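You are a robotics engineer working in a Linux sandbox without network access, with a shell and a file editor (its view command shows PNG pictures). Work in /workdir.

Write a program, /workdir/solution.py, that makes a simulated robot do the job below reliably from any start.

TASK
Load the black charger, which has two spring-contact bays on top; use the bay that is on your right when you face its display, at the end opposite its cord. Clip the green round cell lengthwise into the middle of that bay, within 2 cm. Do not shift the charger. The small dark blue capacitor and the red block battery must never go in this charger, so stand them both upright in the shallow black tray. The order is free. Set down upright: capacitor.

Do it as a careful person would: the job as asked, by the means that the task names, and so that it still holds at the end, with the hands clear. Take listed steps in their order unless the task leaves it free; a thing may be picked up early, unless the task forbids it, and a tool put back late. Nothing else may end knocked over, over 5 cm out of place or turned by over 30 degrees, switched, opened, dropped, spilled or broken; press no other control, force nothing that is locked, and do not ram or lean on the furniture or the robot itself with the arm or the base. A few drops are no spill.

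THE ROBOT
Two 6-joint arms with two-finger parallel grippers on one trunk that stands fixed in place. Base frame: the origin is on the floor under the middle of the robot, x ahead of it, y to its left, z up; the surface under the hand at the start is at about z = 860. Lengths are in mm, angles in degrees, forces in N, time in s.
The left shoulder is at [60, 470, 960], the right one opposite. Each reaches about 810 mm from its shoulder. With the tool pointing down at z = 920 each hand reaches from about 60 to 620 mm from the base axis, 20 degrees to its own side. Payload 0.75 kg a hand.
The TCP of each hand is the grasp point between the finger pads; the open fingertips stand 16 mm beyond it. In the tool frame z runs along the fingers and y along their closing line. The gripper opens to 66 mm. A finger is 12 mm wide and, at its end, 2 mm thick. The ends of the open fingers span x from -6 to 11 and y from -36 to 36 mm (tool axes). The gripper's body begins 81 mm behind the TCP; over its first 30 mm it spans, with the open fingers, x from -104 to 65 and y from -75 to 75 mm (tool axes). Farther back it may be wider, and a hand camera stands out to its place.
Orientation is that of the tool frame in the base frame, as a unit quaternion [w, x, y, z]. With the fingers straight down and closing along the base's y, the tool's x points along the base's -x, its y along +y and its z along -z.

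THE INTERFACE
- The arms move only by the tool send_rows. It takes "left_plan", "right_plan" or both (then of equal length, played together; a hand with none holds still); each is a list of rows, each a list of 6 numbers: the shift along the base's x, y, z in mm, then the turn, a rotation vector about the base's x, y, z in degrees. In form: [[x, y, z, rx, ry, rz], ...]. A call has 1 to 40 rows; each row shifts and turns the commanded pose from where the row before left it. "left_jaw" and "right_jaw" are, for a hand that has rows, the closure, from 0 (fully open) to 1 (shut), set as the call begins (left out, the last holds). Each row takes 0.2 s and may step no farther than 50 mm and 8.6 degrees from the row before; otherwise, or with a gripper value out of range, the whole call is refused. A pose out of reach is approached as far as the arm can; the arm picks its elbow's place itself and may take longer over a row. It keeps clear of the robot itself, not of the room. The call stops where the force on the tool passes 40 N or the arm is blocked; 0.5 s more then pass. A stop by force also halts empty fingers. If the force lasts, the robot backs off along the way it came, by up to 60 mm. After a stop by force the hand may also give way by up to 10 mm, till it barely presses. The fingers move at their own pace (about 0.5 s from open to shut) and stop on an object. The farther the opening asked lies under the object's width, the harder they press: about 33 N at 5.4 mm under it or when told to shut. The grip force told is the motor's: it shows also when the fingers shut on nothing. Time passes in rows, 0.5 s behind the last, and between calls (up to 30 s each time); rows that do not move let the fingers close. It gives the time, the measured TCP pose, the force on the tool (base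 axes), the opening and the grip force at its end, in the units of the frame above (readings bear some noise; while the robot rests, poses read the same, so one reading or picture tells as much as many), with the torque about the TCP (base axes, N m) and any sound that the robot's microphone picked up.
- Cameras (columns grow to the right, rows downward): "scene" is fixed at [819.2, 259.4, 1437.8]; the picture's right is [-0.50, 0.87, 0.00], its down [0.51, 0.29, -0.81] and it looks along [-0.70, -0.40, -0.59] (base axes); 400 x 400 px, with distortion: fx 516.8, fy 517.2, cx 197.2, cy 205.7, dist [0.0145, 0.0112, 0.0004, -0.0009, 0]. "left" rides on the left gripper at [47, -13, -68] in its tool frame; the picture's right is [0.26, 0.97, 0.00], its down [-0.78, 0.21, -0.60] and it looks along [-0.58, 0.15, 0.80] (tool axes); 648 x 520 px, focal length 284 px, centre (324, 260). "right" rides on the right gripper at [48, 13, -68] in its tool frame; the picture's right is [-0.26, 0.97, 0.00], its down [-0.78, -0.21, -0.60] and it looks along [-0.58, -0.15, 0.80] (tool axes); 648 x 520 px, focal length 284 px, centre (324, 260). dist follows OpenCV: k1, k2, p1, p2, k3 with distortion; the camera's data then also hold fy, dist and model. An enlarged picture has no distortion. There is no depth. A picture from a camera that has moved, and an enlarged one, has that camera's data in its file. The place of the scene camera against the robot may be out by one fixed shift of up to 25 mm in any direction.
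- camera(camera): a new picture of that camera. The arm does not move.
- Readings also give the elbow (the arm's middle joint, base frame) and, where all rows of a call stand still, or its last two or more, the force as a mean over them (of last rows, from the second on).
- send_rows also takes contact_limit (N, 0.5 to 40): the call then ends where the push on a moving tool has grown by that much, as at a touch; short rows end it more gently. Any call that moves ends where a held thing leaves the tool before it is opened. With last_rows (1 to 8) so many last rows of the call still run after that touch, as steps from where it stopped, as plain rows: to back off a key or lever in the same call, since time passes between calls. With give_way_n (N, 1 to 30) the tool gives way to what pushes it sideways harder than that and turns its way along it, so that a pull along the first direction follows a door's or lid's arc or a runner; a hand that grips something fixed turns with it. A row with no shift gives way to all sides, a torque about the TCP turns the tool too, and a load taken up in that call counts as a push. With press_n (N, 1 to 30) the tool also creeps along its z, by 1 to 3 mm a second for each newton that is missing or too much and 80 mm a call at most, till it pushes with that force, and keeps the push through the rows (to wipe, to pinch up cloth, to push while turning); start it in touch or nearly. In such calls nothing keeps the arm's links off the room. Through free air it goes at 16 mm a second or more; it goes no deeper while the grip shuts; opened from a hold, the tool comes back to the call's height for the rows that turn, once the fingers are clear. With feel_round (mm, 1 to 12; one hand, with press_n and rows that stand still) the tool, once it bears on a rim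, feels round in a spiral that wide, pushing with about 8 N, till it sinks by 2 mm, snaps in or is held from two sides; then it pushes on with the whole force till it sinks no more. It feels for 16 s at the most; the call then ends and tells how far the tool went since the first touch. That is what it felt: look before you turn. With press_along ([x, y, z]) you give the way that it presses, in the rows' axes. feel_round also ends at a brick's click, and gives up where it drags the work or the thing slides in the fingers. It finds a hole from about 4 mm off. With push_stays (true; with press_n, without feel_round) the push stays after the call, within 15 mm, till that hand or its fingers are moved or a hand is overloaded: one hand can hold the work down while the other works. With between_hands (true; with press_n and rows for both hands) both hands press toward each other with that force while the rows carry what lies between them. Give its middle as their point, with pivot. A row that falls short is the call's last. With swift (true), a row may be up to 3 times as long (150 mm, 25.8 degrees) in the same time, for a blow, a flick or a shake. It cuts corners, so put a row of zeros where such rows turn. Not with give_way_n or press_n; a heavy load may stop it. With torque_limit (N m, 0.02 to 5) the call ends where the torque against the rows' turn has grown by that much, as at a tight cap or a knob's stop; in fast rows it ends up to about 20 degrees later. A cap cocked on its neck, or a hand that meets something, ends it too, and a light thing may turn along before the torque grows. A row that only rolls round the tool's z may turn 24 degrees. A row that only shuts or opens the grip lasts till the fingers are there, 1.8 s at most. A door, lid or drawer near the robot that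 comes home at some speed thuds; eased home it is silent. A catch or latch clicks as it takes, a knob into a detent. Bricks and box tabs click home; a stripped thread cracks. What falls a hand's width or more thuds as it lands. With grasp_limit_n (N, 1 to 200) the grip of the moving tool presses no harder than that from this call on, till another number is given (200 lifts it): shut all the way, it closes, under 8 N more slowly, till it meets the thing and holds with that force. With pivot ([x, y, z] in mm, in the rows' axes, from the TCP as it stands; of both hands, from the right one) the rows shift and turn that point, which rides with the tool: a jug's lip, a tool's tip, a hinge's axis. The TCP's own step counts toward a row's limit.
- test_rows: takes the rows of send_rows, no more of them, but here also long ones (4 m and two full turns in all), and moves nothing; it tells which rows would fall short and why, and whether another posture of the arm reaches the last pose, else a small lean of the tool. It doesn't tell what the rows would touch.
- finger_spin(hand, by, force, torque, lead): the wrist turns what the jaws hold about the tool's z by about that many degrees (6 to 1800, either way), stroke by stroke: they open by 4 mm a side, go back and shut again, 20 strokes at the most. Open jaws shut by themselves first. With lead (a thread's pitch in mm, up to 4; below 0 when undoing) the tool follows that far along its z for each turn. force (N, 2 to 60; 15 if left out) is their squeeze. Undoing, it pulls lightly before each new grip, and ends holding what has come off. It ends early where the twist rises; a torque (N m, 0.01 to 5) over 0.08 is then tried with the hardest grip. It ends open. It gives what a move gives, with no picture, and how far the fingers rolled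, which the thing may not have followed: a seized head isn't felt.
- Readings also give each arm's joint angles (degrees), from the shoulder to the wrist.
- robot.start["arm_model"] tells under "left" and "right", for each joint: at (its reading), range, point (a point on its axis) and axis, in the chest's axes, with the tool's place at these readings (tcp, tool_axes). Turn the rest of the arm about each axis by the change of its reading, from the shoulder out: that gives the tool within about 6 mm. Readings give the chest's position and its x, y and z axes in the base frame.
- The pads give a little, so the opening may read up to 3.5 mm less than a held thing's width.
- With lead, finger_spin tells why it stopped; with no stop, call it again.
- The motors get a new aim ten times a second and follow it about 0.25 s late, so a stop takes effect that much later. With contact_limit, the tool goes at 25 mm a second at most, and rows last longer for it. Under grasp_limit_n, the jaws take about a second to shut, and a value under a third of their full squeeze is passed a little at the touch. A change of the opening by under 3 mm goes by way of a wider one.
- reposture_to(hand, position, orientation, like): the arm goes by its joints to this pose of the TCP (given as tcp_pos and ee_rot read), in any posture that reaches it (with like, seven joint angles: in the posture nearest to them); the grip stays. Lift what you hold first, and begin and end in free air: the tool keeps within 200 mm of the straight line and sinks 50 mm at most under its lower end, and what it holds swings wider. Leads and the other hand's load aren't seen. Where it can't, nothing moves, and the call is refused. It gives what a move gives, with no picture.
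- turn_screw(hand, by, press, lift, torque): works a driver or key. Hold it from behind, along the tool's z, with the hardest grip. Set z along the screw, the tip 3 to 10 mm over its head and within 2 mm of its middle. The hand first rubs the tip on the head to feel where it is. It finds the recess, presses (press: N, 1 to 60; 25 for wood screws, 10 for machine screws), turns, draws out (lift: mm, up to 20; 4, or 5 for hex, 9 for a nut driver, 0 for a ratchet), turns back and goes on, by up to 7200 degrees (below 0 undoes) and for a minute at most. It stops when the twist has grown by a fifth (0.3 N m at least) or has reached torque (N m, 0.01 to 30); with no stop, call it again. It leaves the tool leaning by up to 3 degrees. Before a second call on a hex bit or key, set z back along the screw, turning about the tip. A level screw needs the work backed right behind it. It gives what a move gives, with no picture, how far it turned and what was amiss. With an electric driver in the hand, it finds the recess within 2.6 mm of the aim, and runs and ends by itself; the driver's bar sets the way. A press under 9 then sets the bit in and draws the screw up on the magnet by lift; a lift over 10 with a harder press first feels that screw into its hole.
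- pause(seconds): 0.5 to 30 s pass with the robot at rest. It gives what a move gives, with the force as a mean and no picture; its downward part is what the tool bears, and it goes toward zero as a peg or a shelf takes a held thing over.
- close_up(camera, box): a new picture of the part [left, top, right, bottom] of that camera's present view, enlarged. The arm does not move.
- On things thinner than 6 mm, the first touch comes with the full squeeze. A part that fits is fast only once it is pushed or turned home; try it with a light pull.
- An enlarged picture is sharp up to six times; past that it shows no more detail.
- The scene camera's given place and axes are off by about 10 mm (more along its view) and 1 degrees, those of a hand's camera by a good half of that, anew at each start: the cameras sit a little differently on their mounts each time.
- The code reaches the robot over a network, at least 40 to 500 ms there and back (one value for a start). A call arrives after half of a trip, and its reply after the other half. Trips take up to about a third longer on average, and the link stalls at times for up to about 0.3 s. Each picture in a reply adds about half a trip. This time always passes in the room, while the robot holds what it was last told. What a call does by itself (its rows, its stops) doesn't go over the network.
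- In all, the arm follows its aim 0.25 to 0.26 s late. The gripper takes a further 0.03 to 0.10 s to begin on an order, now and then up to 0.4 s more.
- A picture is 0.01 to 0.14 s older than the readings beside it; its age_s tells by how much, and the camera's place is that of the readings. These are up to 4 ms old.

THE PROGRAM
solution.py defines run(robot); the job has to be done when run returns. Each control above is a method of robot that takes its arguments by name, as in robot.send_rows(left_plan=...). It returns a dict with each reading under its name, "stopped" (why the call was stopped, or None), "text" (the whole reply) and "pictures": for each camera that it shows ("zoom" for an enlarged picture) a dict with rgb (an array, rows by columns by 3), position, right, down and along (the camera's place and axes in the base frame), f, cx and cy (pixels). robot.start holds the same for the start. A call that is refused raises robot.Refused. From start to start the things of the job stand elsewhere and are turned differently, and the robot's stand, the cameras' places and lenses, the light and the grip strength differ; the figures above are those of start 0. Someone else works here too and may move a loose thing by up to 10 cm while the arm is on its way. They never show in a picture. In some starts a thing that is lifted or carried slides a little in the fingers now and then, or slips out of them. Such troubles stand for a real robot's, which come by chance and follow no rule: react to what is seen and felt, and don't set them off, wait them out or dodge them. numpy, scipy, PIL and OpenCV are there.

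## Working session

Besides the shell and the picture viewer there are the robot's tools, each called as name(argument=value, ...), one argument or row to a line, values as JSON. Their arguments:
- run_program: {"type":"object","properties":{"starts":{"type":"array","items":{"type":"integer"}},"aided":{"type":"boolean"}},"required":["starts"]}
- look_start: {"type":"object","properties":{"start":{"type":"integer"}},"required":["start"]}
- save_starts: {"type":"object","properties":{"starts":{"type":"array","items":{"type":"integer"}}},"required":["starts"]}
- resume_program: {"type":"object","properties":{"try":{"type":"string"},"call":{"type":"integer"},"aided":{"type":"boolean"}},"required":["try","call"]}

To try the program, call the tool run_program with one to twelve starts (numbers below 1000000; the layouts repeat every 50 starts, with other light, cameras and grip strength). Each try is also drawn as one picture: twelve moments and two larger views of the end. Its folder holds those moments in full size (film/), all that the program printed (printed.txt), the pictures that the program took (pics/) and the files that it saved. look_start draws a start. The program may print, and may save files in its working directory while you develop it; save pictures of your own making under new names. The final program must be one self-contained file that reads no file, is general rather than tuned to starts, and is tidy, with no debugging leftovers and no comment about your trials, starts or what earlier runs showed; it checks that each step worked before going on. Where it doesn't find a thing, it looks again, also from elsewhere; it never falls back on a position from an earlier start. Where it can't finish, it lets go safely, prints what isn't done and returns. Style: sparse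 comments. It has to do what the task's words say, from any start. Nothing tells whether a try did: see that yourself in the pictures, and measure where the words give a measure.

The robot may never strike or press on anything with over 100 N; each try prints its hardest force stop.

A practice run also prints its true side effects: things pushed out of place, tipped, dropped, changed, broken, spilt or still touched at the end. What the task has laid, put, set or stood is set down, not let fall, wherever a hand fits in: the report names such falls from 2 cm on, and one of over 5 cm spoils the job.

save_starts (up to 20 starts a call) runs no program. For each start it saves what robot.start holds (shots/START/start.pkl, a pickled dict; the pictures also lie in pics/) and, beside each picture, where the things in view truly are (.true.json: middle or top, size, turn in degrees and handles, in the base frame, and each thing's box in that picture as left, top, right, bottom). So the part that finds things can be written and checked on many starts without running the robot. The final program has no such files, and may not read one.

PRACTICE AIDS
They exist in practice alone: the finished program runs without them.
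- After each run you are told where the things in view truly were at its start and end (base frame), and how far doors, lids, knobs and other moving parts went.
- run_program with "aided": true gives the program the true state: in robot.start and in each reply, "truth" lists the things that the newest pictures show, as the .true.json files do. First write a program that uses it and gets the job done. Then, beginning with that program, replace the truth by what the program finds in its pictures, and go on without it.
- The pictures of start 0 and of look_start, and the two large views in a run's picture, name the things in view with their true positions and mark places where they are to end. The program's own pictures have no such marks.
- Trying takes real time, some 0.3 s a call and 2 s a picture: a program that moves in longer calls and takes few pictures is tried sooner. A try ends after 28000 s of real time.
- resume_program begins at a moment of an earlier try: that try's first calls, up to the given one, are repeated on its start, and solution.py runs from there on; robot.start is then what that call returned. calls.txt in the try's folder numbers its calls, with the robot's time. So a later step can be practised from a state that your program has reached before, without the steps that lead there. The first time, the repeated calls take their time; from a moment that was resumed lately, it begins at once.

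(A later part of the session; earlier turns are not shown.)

```bash
cd /workdir && wc -l src/*.py && cat src/10_geom.py src/20_view.py src/30_arm.py
```

```text
   95 src/10_geom.py
  154 src/20_view.py
  193 src/30_arm.py
  154 src/40_fixtures.py
  156 src/50_things.py
  274 src/60_room.py
  155 src/70_plan.py
  291 src/80_job.py
 1472 total
"""Clips the green cell into the charger's right bay and stands the capacitor and the block battery in the tray."""
import itertools

import cv2
import numpy as np
from scipy.spatial.transform import Rotation

X, Y, Z = np.eye(3)
TABLE = 860.0
HANDS = ("left", "right")


class Trouble(Exception):
    pass


# ---------------------------------------------------------------- geometry

def unit(v):
    v = np.asarray(v, float)
    return v / np.maximum(np.linalg.norm(v, axis=-1, keepdims=True), 1e-12)


def turn(degrees):
    """Rotation matrix of a rotation vector in degrees."""
    v = np.radians(np.asarray(degrees, float))
    x, y, z = unit(v)
    angle, k = np.linalg.norm(v), np.array([[0, -z, y], [z, 0, -x], [-y, x, 0]])
    return np.eye(3) + np.sin(angle) * k + (1 - np.cos(angle)) * k @ k


def turn_of(matrix):
    return Rotation.from_matrix(matrix).as_rotvec(degrees=True)


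def angle_between(a, b):
    return np.degrees(np.arccos(np.clip(unit(a) @ unit(b), -1, 1)))


def turn_between(a, b):
    return turn(unit(np.cross(a, b)) * angle_between(a, b))


def heading(v):
    return np.degrees(np.arctan2(v[1], v[0]))


class Pose:
    def __init__(self, p=(0, 0, 0), R=np.eye(3)):
        self.p, self.R = np.array(p, float), np.array(R, float)

    def __matmul__(self, other):
        return Pose(self.R @ other.p + self.p, self.R @ other.R)

    def __call__(self, points):
        return np.asarray(points, float) @ self.R.T + self.p

    def inverse(self):
        return Pose(-self.R.T @ self.p, self.R.T)

    def moved(self, shift=(0, 0, 0), degrees=(0, 0, 0)):
        return Pose(self.p + shift, turn(degrees) @ self.R)

    def step_to(self, other):
        return np.r_[other.p - self.p, turn_of(other.R @ self.R.T)]


class Box:
    def __init__(self, pose, low, high):
        self.pose, self.low, self.high = pose, np.array(low, float), np.array(high, float)
        self.top = pose(box_corners(low, high))[:, 2].max()

    def distance(self, points):
        local = (points - self.pose.p) @ self.pose.R
        return np.linalg.norm(np.maximum(np.maximum(local - self.high, self.low - local), 0), axis=-1)


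def level_grid(low, high, z, step):
    x, y = np.meshgrid(np.arange(low[0], high[0], step), np.arange(low[1], high[1], step))
    return np.dstack([x, y, np.full_like(x, z, dtype=float)])


def box_corners(low, high):
    return np.array(list(itertools.product(*zip(low, high))), float)


def ring(radius, z, count=24):
    a = np.linspace(0, 2 * np.pi, count, endpoint=False)
    return np.c_[radius * np.cos(a), radius * np.sin(a), np.full(count, z)]


def rounded_rectangle(half_x, half_y, radius, z):
    arc = ring(radius, z, 16) @ turn(Z * 11.25).T
    return arc + np.sign(arc) * [half_x - radius, half_y - radius, 0]


# ---------------------------------------------------------------- pictures

TABLE_TINT = np.exp([0.16, 0.0, -0.30])
MIXES = {"grey": (-2.0, 0, 1.5), "green": (-2.0, 2.0, 0), "red": (2.0, -2.0, 0),
         "blue": (-2.2, 0, 2.2), "light": (0.33, 0.33, 0.33), "faint": (0.9, 0.9, 0.9), "dark": (-0.5, -0.5, 0.25)}


def table_colour(rgb):
    """Median colour of the tan bench top in a picture."""
    log = np.log(rgb[::3, ::3].astype(np.float32) + 6)
    a, b = log[..., 0] - log[..., 1], log[..., 1] - log[..., 2]
    tan = (a > 0.02) & (a < 0.35) & (b > 0.14) & (b < 0.55) & (log[..., 1] > 4.2)
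    return np.exp(np.median(log[tan], axis=0)) if tan.mean() > 0.03 else None


def camera_pose(picture):
    axes = np.transpose([picture[name] for name in ("right", "down", "along")])
    return Pose(picture["position"], Rotation.from_matrix(axes).as_matrix())


class View:
    """A picture, white-balanced on the bench top, with its camera's pose."""

    def __init__(self, picture, pose, table):
        self.pose, self.f = pose, picture["f"]
        self.centre = np.array([picture["cx"], picture["cy"]], float)
        rgb = picture["rgb"]
        if "dist" in picture:
            lens = np.array([[self.f, 0, self.centre[0]], [0, self.f, self.centre[1]], [0, 0, 1]])
            rgb = cv2.undistort(rgb, lens, np.array(picture["dist"], float))
        seen = table_colour(rgb)
        level = table[1] if seen is None else seen[1]
        gain = TABLE_TINT * table[1] / table / level
        self.rgb = (cv2.GaussianBlur(rgb.astype(np.float32), (0, 0), 0.8) + 6) * gain.astype(np.float32)
        self.size = np.array(rgb.shape[1::-1])
        self.hidden = np.zeros(rgb.shape[:2], np.uint8)

    def project(self, points):
        v = (np.asarray(points, float) - self.pose.p) @ self.pose.R
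        return v[..., :2] / np.maximum(v[..., 2:], 1.0) * self.f + self.centre

    def ray(self, pixels):
        v = (np.asarray(pixels, float) - self.centre) / self.f
        return np.concatenate([v, np.ones_like(v[..., :1])], axis=-1) @ self.pose.R.T

    def on_level(self, pixels, z):
        ray = self.ray(pixels)
        return self.pose.p + ray * (z - self.pose.p[2]) / np.minimum(ray[..., 2:], -1e-3)

    def scale(self, point):
        """Pixels per mm at a point."""
        return self.f / max((point - self.pose.p) @ self.pose.R[:, 2], 1.0)

    def channel(self, name):
        return self.rgb @ np.float32(MIXES[name])

    def mask(self, name):
        red, green, blue = np.moveaxis(np.log(self.rgb), -1, 0)
        a, b = red - green, green - blue
        return {"green": lambda: (a < -0.2) & (b > 0.08) & (b < 0.75),
                "red": lambda: (a > 0.45) & (b < 0.5),
                "blue": lambda: (b < -0.14) & (a > -0.22) & (a < 0.15) & (green < -0.35),
                "grey": lambda: ((a + b < 0.24) | (green < -0.95)) & (a < 0.3) & (a > -0.15) & (b > -0.2),
                "bench": lambda: (a > -0.02) & (a < 0.4) & (a + b > 0.24) & (green > -0.9)}[name]()

    def sample(self, image, pixels, outside=np.nan):
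        xy = np.float32(pixels - 0.5)
        return cv2.remap(np.float32(image), xy[..., 0], xy[..., 1], cv2.INTER_LINEAR, borderValue=outside)

    def sees(self, points):
        pixels = self.project(np.atleast_2d(points))
        return self.sample(self.hidden, pixels[None], 1)[0] == 0

    def fill(self, image, points, margin=0.0):
        hull = cv2.convexHull(np.int32(np.clip(self.project(points), -4000, 4000)))
        cv2.fillConvexPoly(image, hull, 1)
        if margin >= 0.5:
            cv2.polylines(image, [hull], True, 1, int(2 * margin))
        return image

    def hide(self, points, margin=0.0):
        self.fill(self.hidden, points, margin)


def along(a, b, channel, inside, spacing=3.0, trim=1.0):
    """Sample points on a straight edge; the channel is high towards `inside`, or has any step if that is None."""
    a, b = np.array(a, float), np.array(b, float)
    length, way = np.linalg.norm(b - a), unit(b - a)
    count = max(1, round((length - 2 * trim) / spacing))
    return [(a + way * (trim + (length - 2 * trim) * (i + 0.5) / count), way, channel, inside) for i in range(count)]


def outline(points, eye, channel, spacing=3.0):
    """Sample points on the outline of a convex body as seen from `eye`."""
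    middle = points.mean(axis=0)
    view = (points - eye) @ turn_between(Z, unit(middle - eye))
    hull = points[cv2.convexHull(np.float32(1000 * view[:, :2] / view[:, 2:]), returnPoints=False)[:, 0]]
    return [sample for a, b in zip(hull, np.roll(hull, 1, axis=0))
            for sample in along(a, b, channel, middle, spacing / np.linalg.norm(np.cross(unit(b - a), unit(a - eye))), 0)]


def find_edges(view, pose, samples, reach, least):
    """For each sample, the nearest strong step across its edge: model points, normals, pixels found, number visible."""
    points, ways = (np.array([s[i] for s in samples]) for i in (0, 1))
    signed = np.array([s[3] is not None for s in samples])
    inside = np.array([s[0] if s[3] is None else s[3] for s in samples])
    channels = np.array([s[2] for s in samples])
    pixels = view.project(pose(points))
    normals = unit(view.project(pose(points + 0.1 * ways)) - pixels) @ [[0, -1], [1, 0]]
    normals[np.sum(normals * (view.project(pose(points + 0.02 * (inside - points))) - pixels), axis=1) > 0] *= -1
    offsets = np.arange(-reach - 2, reach + 2.01, 0.5)
    lines = pixels[:, None] + offsets[None, :, None] * normals[:, None]
    profile = np.zeros(lines.shape[:2], np.float32)
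    for name in set(channels):
        profile[channels == name] = view.sample(view.channel(name), lines[channels == name])
    profile[view.sample(view.hidden, lines, 1) > 0] = np.nan
    steps, offsets = profile[:, :-6] - profile[:, 6:], offsets[3:-3]
    visible = np.isfinite(steps[:, len(offsets) // 2])
    steps = np.nan_to_num(np.where(signed[:, None], steps, np.abs(steps)))
    score = np.sqrt(np.maximum(steps, 0)) * (1 - 0.4 * (offsets / offsets[-1]) ** 2)
    best = score.argmax(axis=1)
    peak = steps[np.arange(len(best)), best]
    weight = np.maximum(steps - 0.6 * peak[:, None], 0) * (np.abs(offsets - offsets[best, None]) <= 2.5)
    found = pixels + normals * (weight @ offsets / np.maximum(weight.sum(axis=1), 1e-9))[:, None]
    good = visible & (peak > least) & (best > 0) & (best < len(offsets) - 1)
    return points[good], normals[good], found[good], visible.sum()


class Fit:
    def __init__(self, pose, share=0.0, count=0, information=np.zeros((6, 6))):
        self.pose, self.share, self.count, self.information = pose, share, count, information


def fit_edges(view, pose, model, spread, reaches, least=0.1):
    """Moves a model onto the picture's edges; `spread` is the doubt in its pose (mm, degrees), `reaches` in mm."""
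    start, prior = pose, np.diag(1 / np.square(spread)) if np.ndim(spread) == 1 else np.linalg.inv(spread)
    for reach in reaches:
        reach = max(reach * view.scale(pose.p), 2.0)
        points, normals, found, visible = find_edges(view, pose, model(pose.inverse()(view.pose.p)), reach, least)
        if len(points) < 8:
            return Fit(start)
        for width in (max(reach / share, 1.0) for share in (1, 1.5, 2, 3, 4)):
            def miss(trial):
                return np.sum((view.project(trial(points)) - found) * normals, axis=1)
            error = miss(pose)
            slopes = np.array([miss(pose.moved(d[:3], d[3:])) - error for d in 0.01 * np.eye(6)]).T / 0.01
            weight = 1 / (1 + (error / width) ** 2) ** 2 / (3 + width)
            information = slopes.T @ (slopes * weight[:, None])
            step = -np.linalg.solve(information + prior, slopes.T @ (weight * error) + prior @ start.step_to(pose))
            pose = pose.moved(step[:3], step[3:])
    count = int(np.sum(np.abs(error) < max(1.5, 0.42 * view.scale(pose.p))))
    return Fit(pose, count / max(visible, 1), count, information)



# ---------------------------------------------------------------- arms

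JOINTS = [0, 1, 3, 4, 5, 6]
DOWN = turn(Y * 180)
TIP_AT = np.array([3.5, 0.0, 17.0])
FULL_OPENING = 66.0
LONGEST_STRETCH = 583.0
STIFFNESS = np.radians([100, 265, 227, 40, 50, 15]) * 1000


def finger(opening, side, height=62.0):
    """Corners of one finger in the tip frame, whose origin lies between the fingertips."""
    return np.array([(x, side * (opening / 2 + y), -h) for h in (0, height)
                     for x in (5 + 0.194 * h, -5 - 0.353 * h) for y in (0.1 * h, 1.6 + 0.457 * h)])


def knuckle(opening, side):
    """The rounded base of a finger."""
    section = np.vstack([ring(19, 0, 12)[:, :2] + [2, -66], [[-40, -55], [-40, -100]]])
    return np.array([(x, side * (opening / 2 + y), z) for x, z in section for y in (11, 66)])


class Arm:
    """Kinematics and motion of one arm. Poses are true poses of the tip frame; joint angles are as read."""

    def __init__(self, robot, name):
        self.robot, self.name, self.sign = robot, name, 1 if name == "left" else -1
        model = robot.start["arm_model"][name]
        chest = Pose(robot.start["chest position"], np.transpose(robot.start["chest axes"]))
        self.at, self.range = np.array(model["at"])[JOINTS], np.array(model["range"])[JOINTS]
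        self.pivots = chest(np.array(model["point"])[JOINTS])
        self.axes = unit(np.array(model["axis"])[JOINTS] @ chest.R.T)
        self.rest = chest @ Pose(model["tcp"], Rotation.from_matrix(np.transpose(model["tool_axes"])).as_matrix())
        self.shoulder, self.waist_sign = self.pivots[1], np.sign(self.axes[0, 2])
        self.roll_sign = np.sign(self.axes[5] @ self.rest.R[:, 2])
        self.errors = np.zeros(12)
        self.play_side, self.push, self.halted = np.zeros(6), np.zeros(3), None
        self.load, self.held = None, None
        self.read(robot.start)
        self.mount = self.tip.inverse() @ camera_pose(robot.start["pictures"][name])

    def read(self, reply):
        w, x, y, z = reply[self.name + "_ee_rot"]
        pose = Pose(reply[self.name + "_tcp_pos"], Rotation.from_quat([x, y, z, w]).as_matrix())
        self.q = self.invert(pose, np.array(reply[self.name + "_joint angles"])[JOINTS])
        self.opening = reply[self.name + "_grip_width"]

    def chain(self, q):
        """TCP pose for joint angles, with each joint's axis and a point on it."""
        link, axes, pivots = Pose(), [], []
        for axis, pivot, angle in zip(self.axes, self.pivots, q - self.at):
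            axes.append(link.R @ axis)
            pivots.append(link(pivot))
            rotation = turn(axis * angle)
            link = link @ Pose(pivot - rotation @ pivot, rotation)
        return link @ self.rest, np.array(axes), np.array(pivots)

    def invert(self, goal, q):
        for _ in range(30):
            pose, axes, pivots = self.chain(q)
            miss = pose.step_to(goal) * [1, 1, 1, 3, 3, 3]
            if np.abs(miss).max() < 0.01:
                break
            slopes = np.vstack([np.radians(np.cross(axes, pose.p - pivots)).T, 3 * axes.T])
            step = np.linalg.solve(slopes.T @ slopes + 1e-3 * np.eye(6), slopes.T @ miss)
            q = q + step * min(1, 20 / np.abs(step).max())
        return q

    def tip_at(self, q, errors=None):
        errors = self.errors if errors is None else errors
        return self.chain(q + errors[:6])[0] @ Pose(TIP_AT + errors[6:9], turn(errors[9:]))

    @property
    def tip(self):
        return self.tip_at(self.q)

    def solve(self, pose, seed=None):
        """Joint angles for a tip pose, or None where the arm can't take it."""
        tcp = pose @ Pose(TIP_AT + self.errors[6:9], turn(self.errors[9:])).inverse()
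        if seed is None:
            seed = np.array([self.waist_sign * heading(tcp.p - self.shoulder), 15, 75, 0, 80, 0])
            seed[5] = turn_of(self.chain(seed)[0].R.T @ tcp.R)[2] * self.roll_sign
            q = self.invert(tcp, seed) - self.errors[:6]
            q[5] = (q[5] + 180) % 360 - 180
        else:
            q = self.invert(tcp, seed + self.errors[:6]) - self.errors[:6]
        exact = np.abs(self.tip_at(q).step_to(pose)).max() < 0.5
        return q if exact and np.all(q > self.range[:, 0] + 4) and np.all(q < self.range[:, 1] - 4) else None

    def stretch(self, positions, pointing):
        """Distance from the shoulder to the wrist."""
        return np.linalg.norm(positions - pointing * (200 + TIP_AT[2]) - self.shoulder, axis=-1)

    def above(self, pose, height, way=Z):
        """A pose raised by a height along a way, and drawn in where it would otherwise stretch the arm too far."""
        limit = max(self.stretch(pose.p, pose.R[:, 2]), LONGEST_STRETCH - 10)
        pose = pose.moved(way * height / way[2])
        excess = max(self.stretch(pose.p, pose.R[:, 2]) - limit, 0)
        return pose.moved(1.08 * excess * unit((self.shoulder - pose.p) * [1, 1, 0]))

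    def backed(self, pose, height):
        return self.above(pose, height, pose.R[:, 2])

    def aim(self, q, side, push):
        """The command that holds the joints at q against their sag and friction while the tip pushes with a force."""
        pose, axes, pivots = self.chain(q)
        wrist, hand = (-np.cross(axes, lever)[:, 2] for lever in ((pivots[4] - pivots) / 100, pose.R[:, 2]))
        sag = wrist * [0, 0.25, 0.16, 0, 0, 0] + hand * [0, 0.35, 0, 0.75, 0.72, 0]
        play = np.array([0.14, 0.52 + 0.14 * wrist[1], 0.42, 0.12, 0.28, 0.12])
        strain = np.cross(axes, pose(TIP_AT) - pivots) @ push / STIFFNESS
        return self.chain(q - sag + side * play + strain)[0]

    def line(self, q, goal, speed, bend=np.zeros(3)):
        """Joint angles along a line to a tip pose, one set for each row; the wrist rolls the way its range allows."""
        start = self.tip_at(q)
        end = self.solve(goal, q if np.linalg.norm(start.step_to(goal)[3:]) < 30 else None)
        if end is None:
            raise Trouble(f"the {self.name} hand can't reach {goal.p.round()}")
        roll = turn_of((turn_between(start.R[:, 2], goal.R[:, 2]) @ start.R).T @ goal.R)[2]
        by_joints = (end[5] - q[5]) * self.roll_sign - (end[0] - q[0]) * self.waist_sign
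        roll += 360 * round((by_joints - roll) / 360)
        lean = turn_of(goal.R @ turn(-Z * roll) @ start.R.T)
        rows = max(np.linalg.norm(goal.p - start.p + 3 * bend) / (0.2 * speed), (abs(roll) + np.linalg.norm(lean)) / 7)
        shares = np.linspace(0, 1, int(rows) + 2)[1:]
        if rows > 1:
            shares = np.r_[shares[0] / 3, shares[:-1], 1 - shares[0] / 3, 1]
        path = [q]
        for t in shares:
            pose = Pose(start.p + t * (goal.p - start.p + 4 * (1 - t) * bend), turn(t * lean) @ start.R @ turn(Z * t * roll))
            step = self.solve(pose, path[-1])
            if step is None:
                return [q + t * (end - q) for t in shares]
            path.append(step)
        return path[1:]

    def send(self, rows, **options):
        reply = self.robot.send_rows(**{self.name + "_plan": [[float(v) for v in row] for row in rows]}, **options)
        self.read(reply)
        return reply

    def play(self, path, push=np.zeros(3), aimed=None, **options):
        """Sends a path of joint angles as rows; along it the tip's push goes over to the given force (N).

        `aimed` are the joint angles last aimed at, for a hand that something keeps from getting there."""
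        q, side = self.q if aimed is None else aimed, self.play_side
        command, rows = self.halted or self.aim(q, side, self.push), []
        for point, force in zip(path, np.linspace(self.push, push, len(path) + 1)[1:]):
            side = np.where(np.abs(point - q) > 0.04, np.sign(point - q), side)
            target, q = self.aim(point, side, force), point
            step = command.step_to(target)
            parts = int(max(np.linalg.norm(step[:3]) / 49, np.linalg.norm(step[3:]) / 8.5)) + 1
            rows += [step / parts] * parts
            command = target
        self.play_side, self.push, self.halted = side, push, None
        for first in range(0, len(rows), 40):
            stopped = self.send(rows[first:first + 40], **options)["stopped"]
            if stopped:
                self.play_side, self.push, self.halted = np.zeros(6), np.zeros(3), self.chain(self.q)[0]
                raise Trouble(f"the {self.name} hand was stopped: {stopped}")

    def move(self, *goals, speed=150.0, **options):
        path = [self.q]
        for goal in goals:
            path += self.line(path[-1], goal, speed)
        self.play(path[1:], **options)

    def nudge(self, miss, weights):
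        """One small correction, by those joints that spoil it least with their friction."""
        _, axes, pivots = self.chain(self.q)
        slopes = np.vstack([np.radians(np.cross(axes, self.tip.p - pivots)).T, axes.T]) * weights[:, None]
        choices = []
        for moving in itertools.product((0, 1), repeat=6):
            used = slopes * moving
            step = np.linalg.solve(used.T @ used + 0.01 * np.eye(6), used.T @ miss)
            scatter = np.where(step * self.play_side > 0, 0.05, [0.1, 0.2, 0.25, 0.12, 0.15, 0.12])
            choices.append((np.sum((miss - used @ step) ** 2) + np.sum((used * scatter) ** 2), step))
        self.play([self.q + min(choices, key=lambda choice: choice[0])[1]])

    def settle(self, goal, within, tries, vertical=0.7):
        """Corrects what the soft joints left over; `vertical` is how much the height counts."""
        weights = np.array([1, 1, vertical, 0.5, 0.5, 0.5])
        for _ in range(tries):
            miss = self.tip.step_to(goal) * weights
            if np.linalg.norm(miss) > within:
                self.nudge(miss, weights)

    def jaw(self, opening):
        return {self.name + "_jaw": float(np.clip(1 - opening / FULL_OPENING, 0, 1))}

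    def grip(self, opening, rows=1, **options):
        self.send([np.zeros(6)] * rows, **self.jaw(opening), **options)
```

```bash
cd /workdir && cat src/40_fixtures.py src/50_things.py
```

```text
# ---------------------------------------------------------------- charger and tray

class Fixture:
    """Something that stays level on the bench. Its frame lies in the middle of its top; `place` is x, y and heading."""

    def __init__(self):
        self.place, self.known = np.zeros(3), False
        self.body = box_corners((*-self.half, -self.height), (*self.half, 0))

    def pose_at(self, place):
        return Pose((place[0], place[1], TABLE + self.height), turn(Z * place[2]))

    @property
    def pose(self):
        return self.pose_at(self.place)

    @property
    def box(self):
        return Box(self.pose, self.body[0], self.body[-1])

    def covers(self, point, margin=0.0):
        return self.known and np.all(np.abs(self.pose.inverse()(point)[:2]) < self.half + margin)

    def outline(self, eye):
        """Top or bottom edge of each side. A side seen at a glancing angle mirrors the bench, so its top edge shows."""
        samples = []
        for normal, way in ((X, Y), (-X, Y), (Y, X), (-Y, X)):
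            facing = unit(eye - normal * self.top) @ normal
            for corner, used in ((self.top, facing < 0.4), (self.foot, facing > 0.22)):
                middle = (normal + Z) * corner
                if used:
                    samples += along(middle - way * corner, middle + way * corner, "grey", self.top * Z - 8 * Z, 4.0, self.radius)
        return samples

    def search(self, view, count=3):
        """Places where a grey patch of this size lies on the bench, the likeliest first."""
        grid = level_grid((140, -620), (720, 620), TABLE + self.height / 2, 4)
        evidence = (np.float32(view.mask("grey")) - view.mask("bench")) * (view.hidden == 0)
        evidence = view.sample(evidence, view.project(grid), 0)
        patch = level_grid((-128, -128), (129, 129), 0, 4)
        scores = []
        for yaw in range(0, 180, 10):
            outside = (np.abs(patch @ turn(Z * yaw))[..., :2] - self.half).max(axis=-1)
            core, rim = outside < -2, (outside > 10) & (outside < 32)
            scores.append(cv2.filter2D(evidence, -1, np.float32(core / core.sum() - rim / rim.sum())))
        best, yaws, poses = np.max(scores, axis=0), 10 * np.argmax(scores, axis=0), []
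        while len(poses) < count and best.max() > 0.7:
            index = np.unravel_index(best.argmax(), best.shape)
            poses.append(self.pose_at((*grid[index][:2], yaws[index])))
            best[np.linalg.norm(grid - grid[index], axis=-1) < 70] = 0
        return poses

    def fit(self, view, guess, slack):
        """`slack` is the doubt that the arm's errors leave in a pose seen there."""
        spread = np.minimum([14, 14, 14, 4, 4, 6], 1.5 * slack + [14, 14, 1, 0.4, 0.4, 6])
        roughs = [fit_edges(view, guess, self.rough_edges, spread, reaches) for reaches in ([14, 8, 5, 3], [4, 3])]
        fits = [fit_edges(view, rough.pose, self.edges, 2 * spread, [2.5, 1.5, 1, 0.6]) for rough in roughs]
        return max(fits, key=lambda fit: fit.count)


class Tray(Fixture):
    name, half, height, floor = "tray", np.array([75.0, 55.0]), 22.0, TABLE + 3.8
    top, foot, radius = np.array([74.5, 54.5, -0.5]), np.array([74.0, 54.0, -20.0]), 10.0
    least_share, least_count, blur = 0.72, 45, np.array([1.2] * 3 + [0.8] * 3)

    def edges(self, eye):
        return self.outline(eye)

    rough_edges = edges

    def walls(self):
        ends = [Box(self.pose, (x - 2, -55, -22), (x + 2, 55, 0)) for x in (-73, 73)]
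        return ends + [Box(self.pose, (-75, y - 2, -22), (75, y + 2, 0)) for y in (-53, 53)]

    def guesses(self, view, guess):
        flipped = self.known and guess.R[:, 0] @ self.pose.R[:, 0] < 0
        return [guess @ Pose(shift, turn(Z * 180 * flipped)) for shift in (0 * X, 24 * X, -24 * X, 24 * Y, -24 * Y)]


class Charger(Fixture):
    """The display faces its -y; the cord and the two plus marks are at its +y, so the right bay lies at +x."""

    name, half, height, floor = "charger", np.array([42.0, 48.0]), 42.5, TABLE + 42.5
    top, foot, radius = np.array([41.8, 47.7, -0.3]), np.array([41.4, 47.6, -38.0]), 4.0
    marks = np.array([[-17.5, 34.36, 0], [17.5, 34.36, 0]])
    least_share, least_count, blur = 0.65, 55, np.array([0.4] * 3 + [0.2] * 3)

    def in_bay(self, rise, slope):
        """Pose of a cell in the right bay, plus to plus, with its middle above its seat and its minus end sloping up."""
        return self.pose @ Pose((17.5, 0, 0.5 + rise), turn(-X * (90 + slope)))

    @property
    def seated(self):
        return self.in_bay(0, 0)

    def deck_edges(self, eye):
        """The two plus marks and, from near by, the seams across the deck at both ends of the bays."""
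        samples = []
        for mark, quarter in itertools.product(self.marks, range(4)):
            stroke, side = turn(Z * 90 * quarter)[:, :2].T
            for flank in (mark - 0.79 * side, mark + 0.79 * side):
                samples += along(flank + 1.1 * stroke, flank + 2.7 * stroke, "light", mark + 2 * stroke, 0.8, 0)
            samples.append((mark + 3.09 * stroke, side, "light", mark))
        for y, (left, right), side in itertools.product((-26.35, 26.35), ((-41, -27), (-8, 8), (27, 41)), (-0.5, 0.5)):
            if np.linalg.norm(eye - Y * y) < 150:
                samples += along((left, y + side, -0.1), (right, y + side, -0.1), "faint", np.array([left, y + 20 * side, 0]), 4.0)
        return samples

    def rough_edges(self, eye):
        """Without the display's side where that shows, since the display's frame looks like an outline."""
        return [sample for sample in self.outline(eye) if sample[0][1] > -47 or eye[1] > -47] + self.deck_edges(eye)

    def edges(self, eye):
        samples = self.outline(eye) + self.deck_edges(eye)
        for x, outward in ((-26.24, -1), (-8.7, 1), (8.7, -1), (26.24, 1)):
            if (eye[0] - x) * outward < -0.12 * eye[2]:
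                samples += along((x, -23, -0.2), (x, 23, -0.2), "light", np.array([x + 9 * outward, 0, 0]), 4.0)
        return samples

    def guesses(self, view, guess):
        """Poses in which two white marks of the right size and spacing lie on a grey box."""
        size = int(1.6 * view.scale(guess.p)) * 2 + 3
        light = view.channel("light")
        ground = cv2.morphologyEx(light, cv2.MORPH_OPEN, np.ones((size, size), np.uint8))
        white = (light - ground > 0.3) & (light > 1.45 * ground) & (light > 0.7) & (np.abs(view.channel("red")) < 0.7)
        _, _, stats, centres = cv2.connectedComponentsWithStats(np.uint8(white & (view.hidden == 0)))
        grey = np.where(view.hidden, np.nan, view.mask("grey"))

        def greyness(points):
            return np.nanmean(np.r_[0, view.sample(grey, view.project(points)[None])[0]])

        marks, hits = [], []
        for (_, _, width, height, area), centre in zip(stats[1:], centres[1:] + 0.5):
            point = view.on_level(centre, guess.p[2])
            scale = view.scale(point)
            if 3 < max(width, height) / scale < 11 and 3 < area / scale ** 2 < 40 and greyness(point + ring(6, 0)) > 0.75:
                marks.append(point)
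        top = level_grid((-36, -42), (37, 43), 0, 12).reshape(-1, 3)
        for a, b in itertools.permutations(marks[:40], 2):
            if 30 < np.linalg.norm(b - a) < 40:
                middle = (a + b) / 2
                pose = Pose(middle, turn(Z * heading(b - a))) @ Pose(-self.marks.mean(axis=0))
                if greyness(pose(top)) > 0.8:
                    body, grown = (view.fill(np.zeros_like(view.hidden), pose(self.body), m * view.scale(middle)) for m in (0, 8))
                    hits.append((np.nanmean(grey[body > 0]) - np.nanmean(np.r_[1, grey[grown > body]]), pose))
        poses = [pose for _, pose in sorted(hits, key=lambda hit: -hit[0])]
        if not self.known:
            return poses[:4]
        kept = Pose(guess.p, self.pose.R)
        shifts = sorted((seen - mark for seen in marks for mark in kept(self.marks)), key=np.linalg.norm)
        poses = [pose for pose in poses if pose.R[:, 1] @ kept.R[:, 1] > 0.5][:2]
        return poses + [kept] + [kept.moved(shift) for shift in shifts[:2] if np.linalg.norm(shift) < 15]


# ---------------------------------------------------------------- the three loose things

LYING = turn(Y * 90)
STRADDLE = 8.0


class Thing:
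    """Its z runs from its foot to its silver end. `paint` is its coloured body, `silver` are points on its bare metal."""

    def __init__(self):
        self.pose, self.relays = None, 0
        self.presses, self.felt_home, self.clipped = 0, False, False

    @property
    def upright(self):
        return self.pose.R[2, 2] > 0.95

    def bottom(self, pose):
        return pose(self.paint)[:, 2].min()

    @property
    def body(self):
        return box_corners(self.low, self.high)

    def edges(self, eye):
        return outline(self.paint, eye, self.channel, 1.5)

    def blobs(self, view):
        """Pixels of each patch of its colour that has about its size, the best match first."""
        mask = np.uint8(view.mask(self.colour) & (view.hidden == 0))
        gap = int(1.5 * view.scale(view.on_level(view.size / 2, TABLE))) * 2 + 1
        count, labels, stats, centres = cv2.connectedComponentsWithStats(cv2.dilate(mask, np.ones((gap, gap), np.uint8)))
        found = []
        for label in np.argsort(-stats[1:, 4])[:60] + 1:
            pixels = np.float32(np.argwhere((labels == label) & (mask > 0))[:, ::-1] + 0.5)
            point = view.on_level(centres[label], TABLE + 10)
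            share = cv2.contourArea(cv2.convexHull(pixels)) / view.scale(point) ** 2 / self.area
            if len(pixels) > 8 and 0.12 < share < 4 and 130 < point[0] < 600 and abs(point[1]) < 600:
                found.append((abs(np.log(share)), pixels))
        return [pixels for _, pixels in sorted(found, key=lambda blob: blob[0])]

    def shine(self, view, pose):
        """Share of its bare metal that shows as such, less the share that shows in its colour; 0 where none is in sight."""
        points, normals = pose(self.silver[:, :3]), self.silver[:, 3:] @ pose.R.T
        points = points[(np.sum(unit(view.pose.p - points) * normals, axis=1) > 0.2) & view.sees(points)]
        if len(points) < 2:
            return 0.0
        red, green, blue = np.log(np.maximum(view.sample(view.rgb, view.project(points)[None], 1)[0], 0.01)).T
        return 2 * np.mean((np.abs(red - green) < 0.16) & (np.abs(green - blue - 0.04) < 0.14) & (green > -0.55)) - 0.7

    def match(self, view, pixels, floors, slack, likely=()):
        """The resting pose that best explains a patch of its colour, or None; `likely` poses are always tried."""
        shown = cv2.fillConvexPoly(np.zeros_like(view.hidden), cv2.convexHull(np.int32(pixels)), 1)
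        clear = view.hidden[::3, ::3] == 0
        shown = (shown[::3, ::3] > 0) & clear
        middle = 3 * np.argwhere(shown).mean(axis=0)[::-1]

        def drawn(pose):
            return (view.fill(np.zeros_like(view.hidden), pose(self.paint))[::3, ::3] > 0) & clear

        def overlap(pose):
            body = drawn(pose)
            return np.sum(body & shown) / np.sum(body | shown)

        def centred(rotation, level):
            pose = Pose(view.on_level(middle, level), rotation)
            body = np.argwhere(drawn(pose))
            return pose.moved(pose.p - view.on_level(3 * body.mean(axis=0)[::-1], level)) if len(body) else pose

        guesses = [centred(turn(Z * yaw) @ rest, floor - self.bottom(Pose(R=rest)))
                   for floor in floors for rest, yaws in self.rests for yaw in yaws]
        guesses.sort(key=lambda pose: -overlap(pose) - 0.1 * self.shine(view, pose))
        results = []
        for guess in guesses[:5] + [centred(pose.R, pose.p[2]) for pose in likely]:
            fit = fit_edges(view, guess, self.edges, slack * [0, 0, 1, 1, 1, 0] + [5, 5, 1, 0.3, 0.3, 15], [4, 2.5, 1.5, 1])
            if fit.share > 0.6 and fit.count > 12 and overlap(fit.pose) > 0.5 and view.sees(fit.pose(self.paint)).mean() > 0.6:
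                results.append((overlap(fit.pose) + fit.share + 0.2 * self.shine(view, fit.pose), fit.pose))
        return max(results, key=lambda result: result[0], default=(0, None))[1]


class Grasp:
    """The tip's pose in a thing's frame: swung from end-on by `swing`, and `depth` past the point `level` on its axis."""

    def __init__(self, swing, level, depth, width, spare, spin=0, cost=0.0):
        rotation = turn(Z * spin) @ turn(Y * swing) @ DOWN
        self.pose, self.width = Pose(Z * level + rotation[:, 2] * depth, rotation), width
        self.opening, self.cost = width + spare, cost + 1.5 * (spare < 12)


def side_on(swings, reach):
    """Swing, level and depth of grasps on a lying thing, with the lowest corner of the tips `reach` below its axis."""
    return [(side * swing, 0, (reach - 5 * abs(np.cos(np.radians(swing)))) / np.sin(np.radians(swing)))
            for swing in swings for side in (1, -1)]


def straddle(swing):
    """The tip's pose in the cell's frame with the corners of both fingers on the middle of its back."""
    rotation = turn(Y * swing) @ DOWN
    corner = min((5 * side * rotation[:, 0] for side in (1, -1)), key=lambda corner: corner[0] * swing)
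    return Pose((5.75 * np.sign(swing), 0, 0) - corner * (abs(swing) != 90), rotation)


def around(radius, heights):
    """Points on a cylinder with their normals."""
    return np.vstack([np.c_[ring(radius, z, 16), ring(1, 0, 16)] for z in heights])


def on_top(points):
    return np.c_[points, np.tile(Z, (len(points), 1))]


class Cell(Thing):
    name, colour, channel, area = "cell", "green", "green", 550
    paint = np.vstack([ring(6.6, -25.1), ring(7, -24.6), ring(7, 14.5)])
    low, high = np.array([-7, -7, -25]), np.array([7, 7, 25])
    silver = around(7, (17, 21))
    rests = [(LYING, range(0, 360, 15))]
    turns = [turn(Z * spin) for spin in range(0, 360, 5)]
    grasps = [Grasp(*hold, 14, spare, cost=cost) for reach, cost in ((4.5, 0), (3, 0.8))
              for hold in side_on(range(50, 131, 10), reach) for spare in (16, 8)]
    straddles = [straddle(side * swing) for swing in range(50, 131, 10) for side in (1, -1)]

    def edges(self, eye):
        band = ring(7, 14.5)
        seam = [sample for a, b in zip(band, np.roll(band, 1, axis=0)) if unit((a + b) * [1, 1, 0]) @ unit(eye - a) > 0.3
                for sample in along(a, b, "green", (a + b) / 2 - Z, 1.0, 0)]
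        return [sample for sample in super().edges(eye) if sample[0][2] < 14] + seam


class Capacitor(Thing):
    name, colour, channel, area = "capacitor", "blue", "grey", 330
    paint, disc = np.vstack([ring(7.8, -12.3), ring(7.8, 11.6), ring(7.05, 12.3)]), ring(6.2, 12.2)
    low, high = np.array([-7.7, -7.7, -12.3]), np.array([7.7, 7.7, 18.7])
    silver = on_top(ring(4, 12.2, 12))
    rests = [(np.eye(3), [0]), (LYING, range(0, 360, 15))]
    turns, stances = [turn(Z * spin) for spin in range(0, 360, 10)], [np.eye(3)]
    holds = [(swing, 2, 5) for swing in range(-30, 31, 15)] + [(swing, 3, 2) for swing in (-50, -45, -40, 40, 45, 50)]
    grasps = [Grasp(*hold, 15, spare) for hold in holds + side_on((70, 90, 110), 4.5) for spare in (20, 9)]

    def edges(self, eye):
        rim = outline(self.disc, eye, "light", 1.5) if unit(eye - 12 * Z)[2] > 0.3 else []
        return super().edges(eye) + rim


class Battery(Thing):
    name, colour, channel, area = "battery", "red", "red", 1000
    paint = np.vstack([rounded_rectangle(12.85, 8.7, 2.9, z) for z in (-22, 22)])
    low, high = np.array([-13, -9, -22]), np.array([13, 9, 26])
    silver = np.vstack([part + [x, 0, 0, 0, 0, 0] for x in (-6.4, 6.4) for part in (around(2.5, [24.2]), on_top(ring(1.5, 25.5, 6)))])
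    rests = [(np.eye(3), range(0, 180, 15)), (LYING, range(0, 360, 15)), (LYING @ turn(Z * 90), range(0, 360, 15))]
    turns, stances = [np.eye(3), turn(Z * 180)], [turn(Z * yaw) for yaw in range(0, 180, 15)]
    holds = [(swing, 6, 6) for swing in range(-30, 31, 15)] + [(swing, 4, 3) for swing in (-50, -45, -40, 40, 45, 50)]
    grasps = [Grasp(*hold, width, spare, spin) for hold in holds + side_on((70, 90, 110), 6)
              for width, spin in ((17.5, 0), (26, 90)) for spare in (20, 9)]
```

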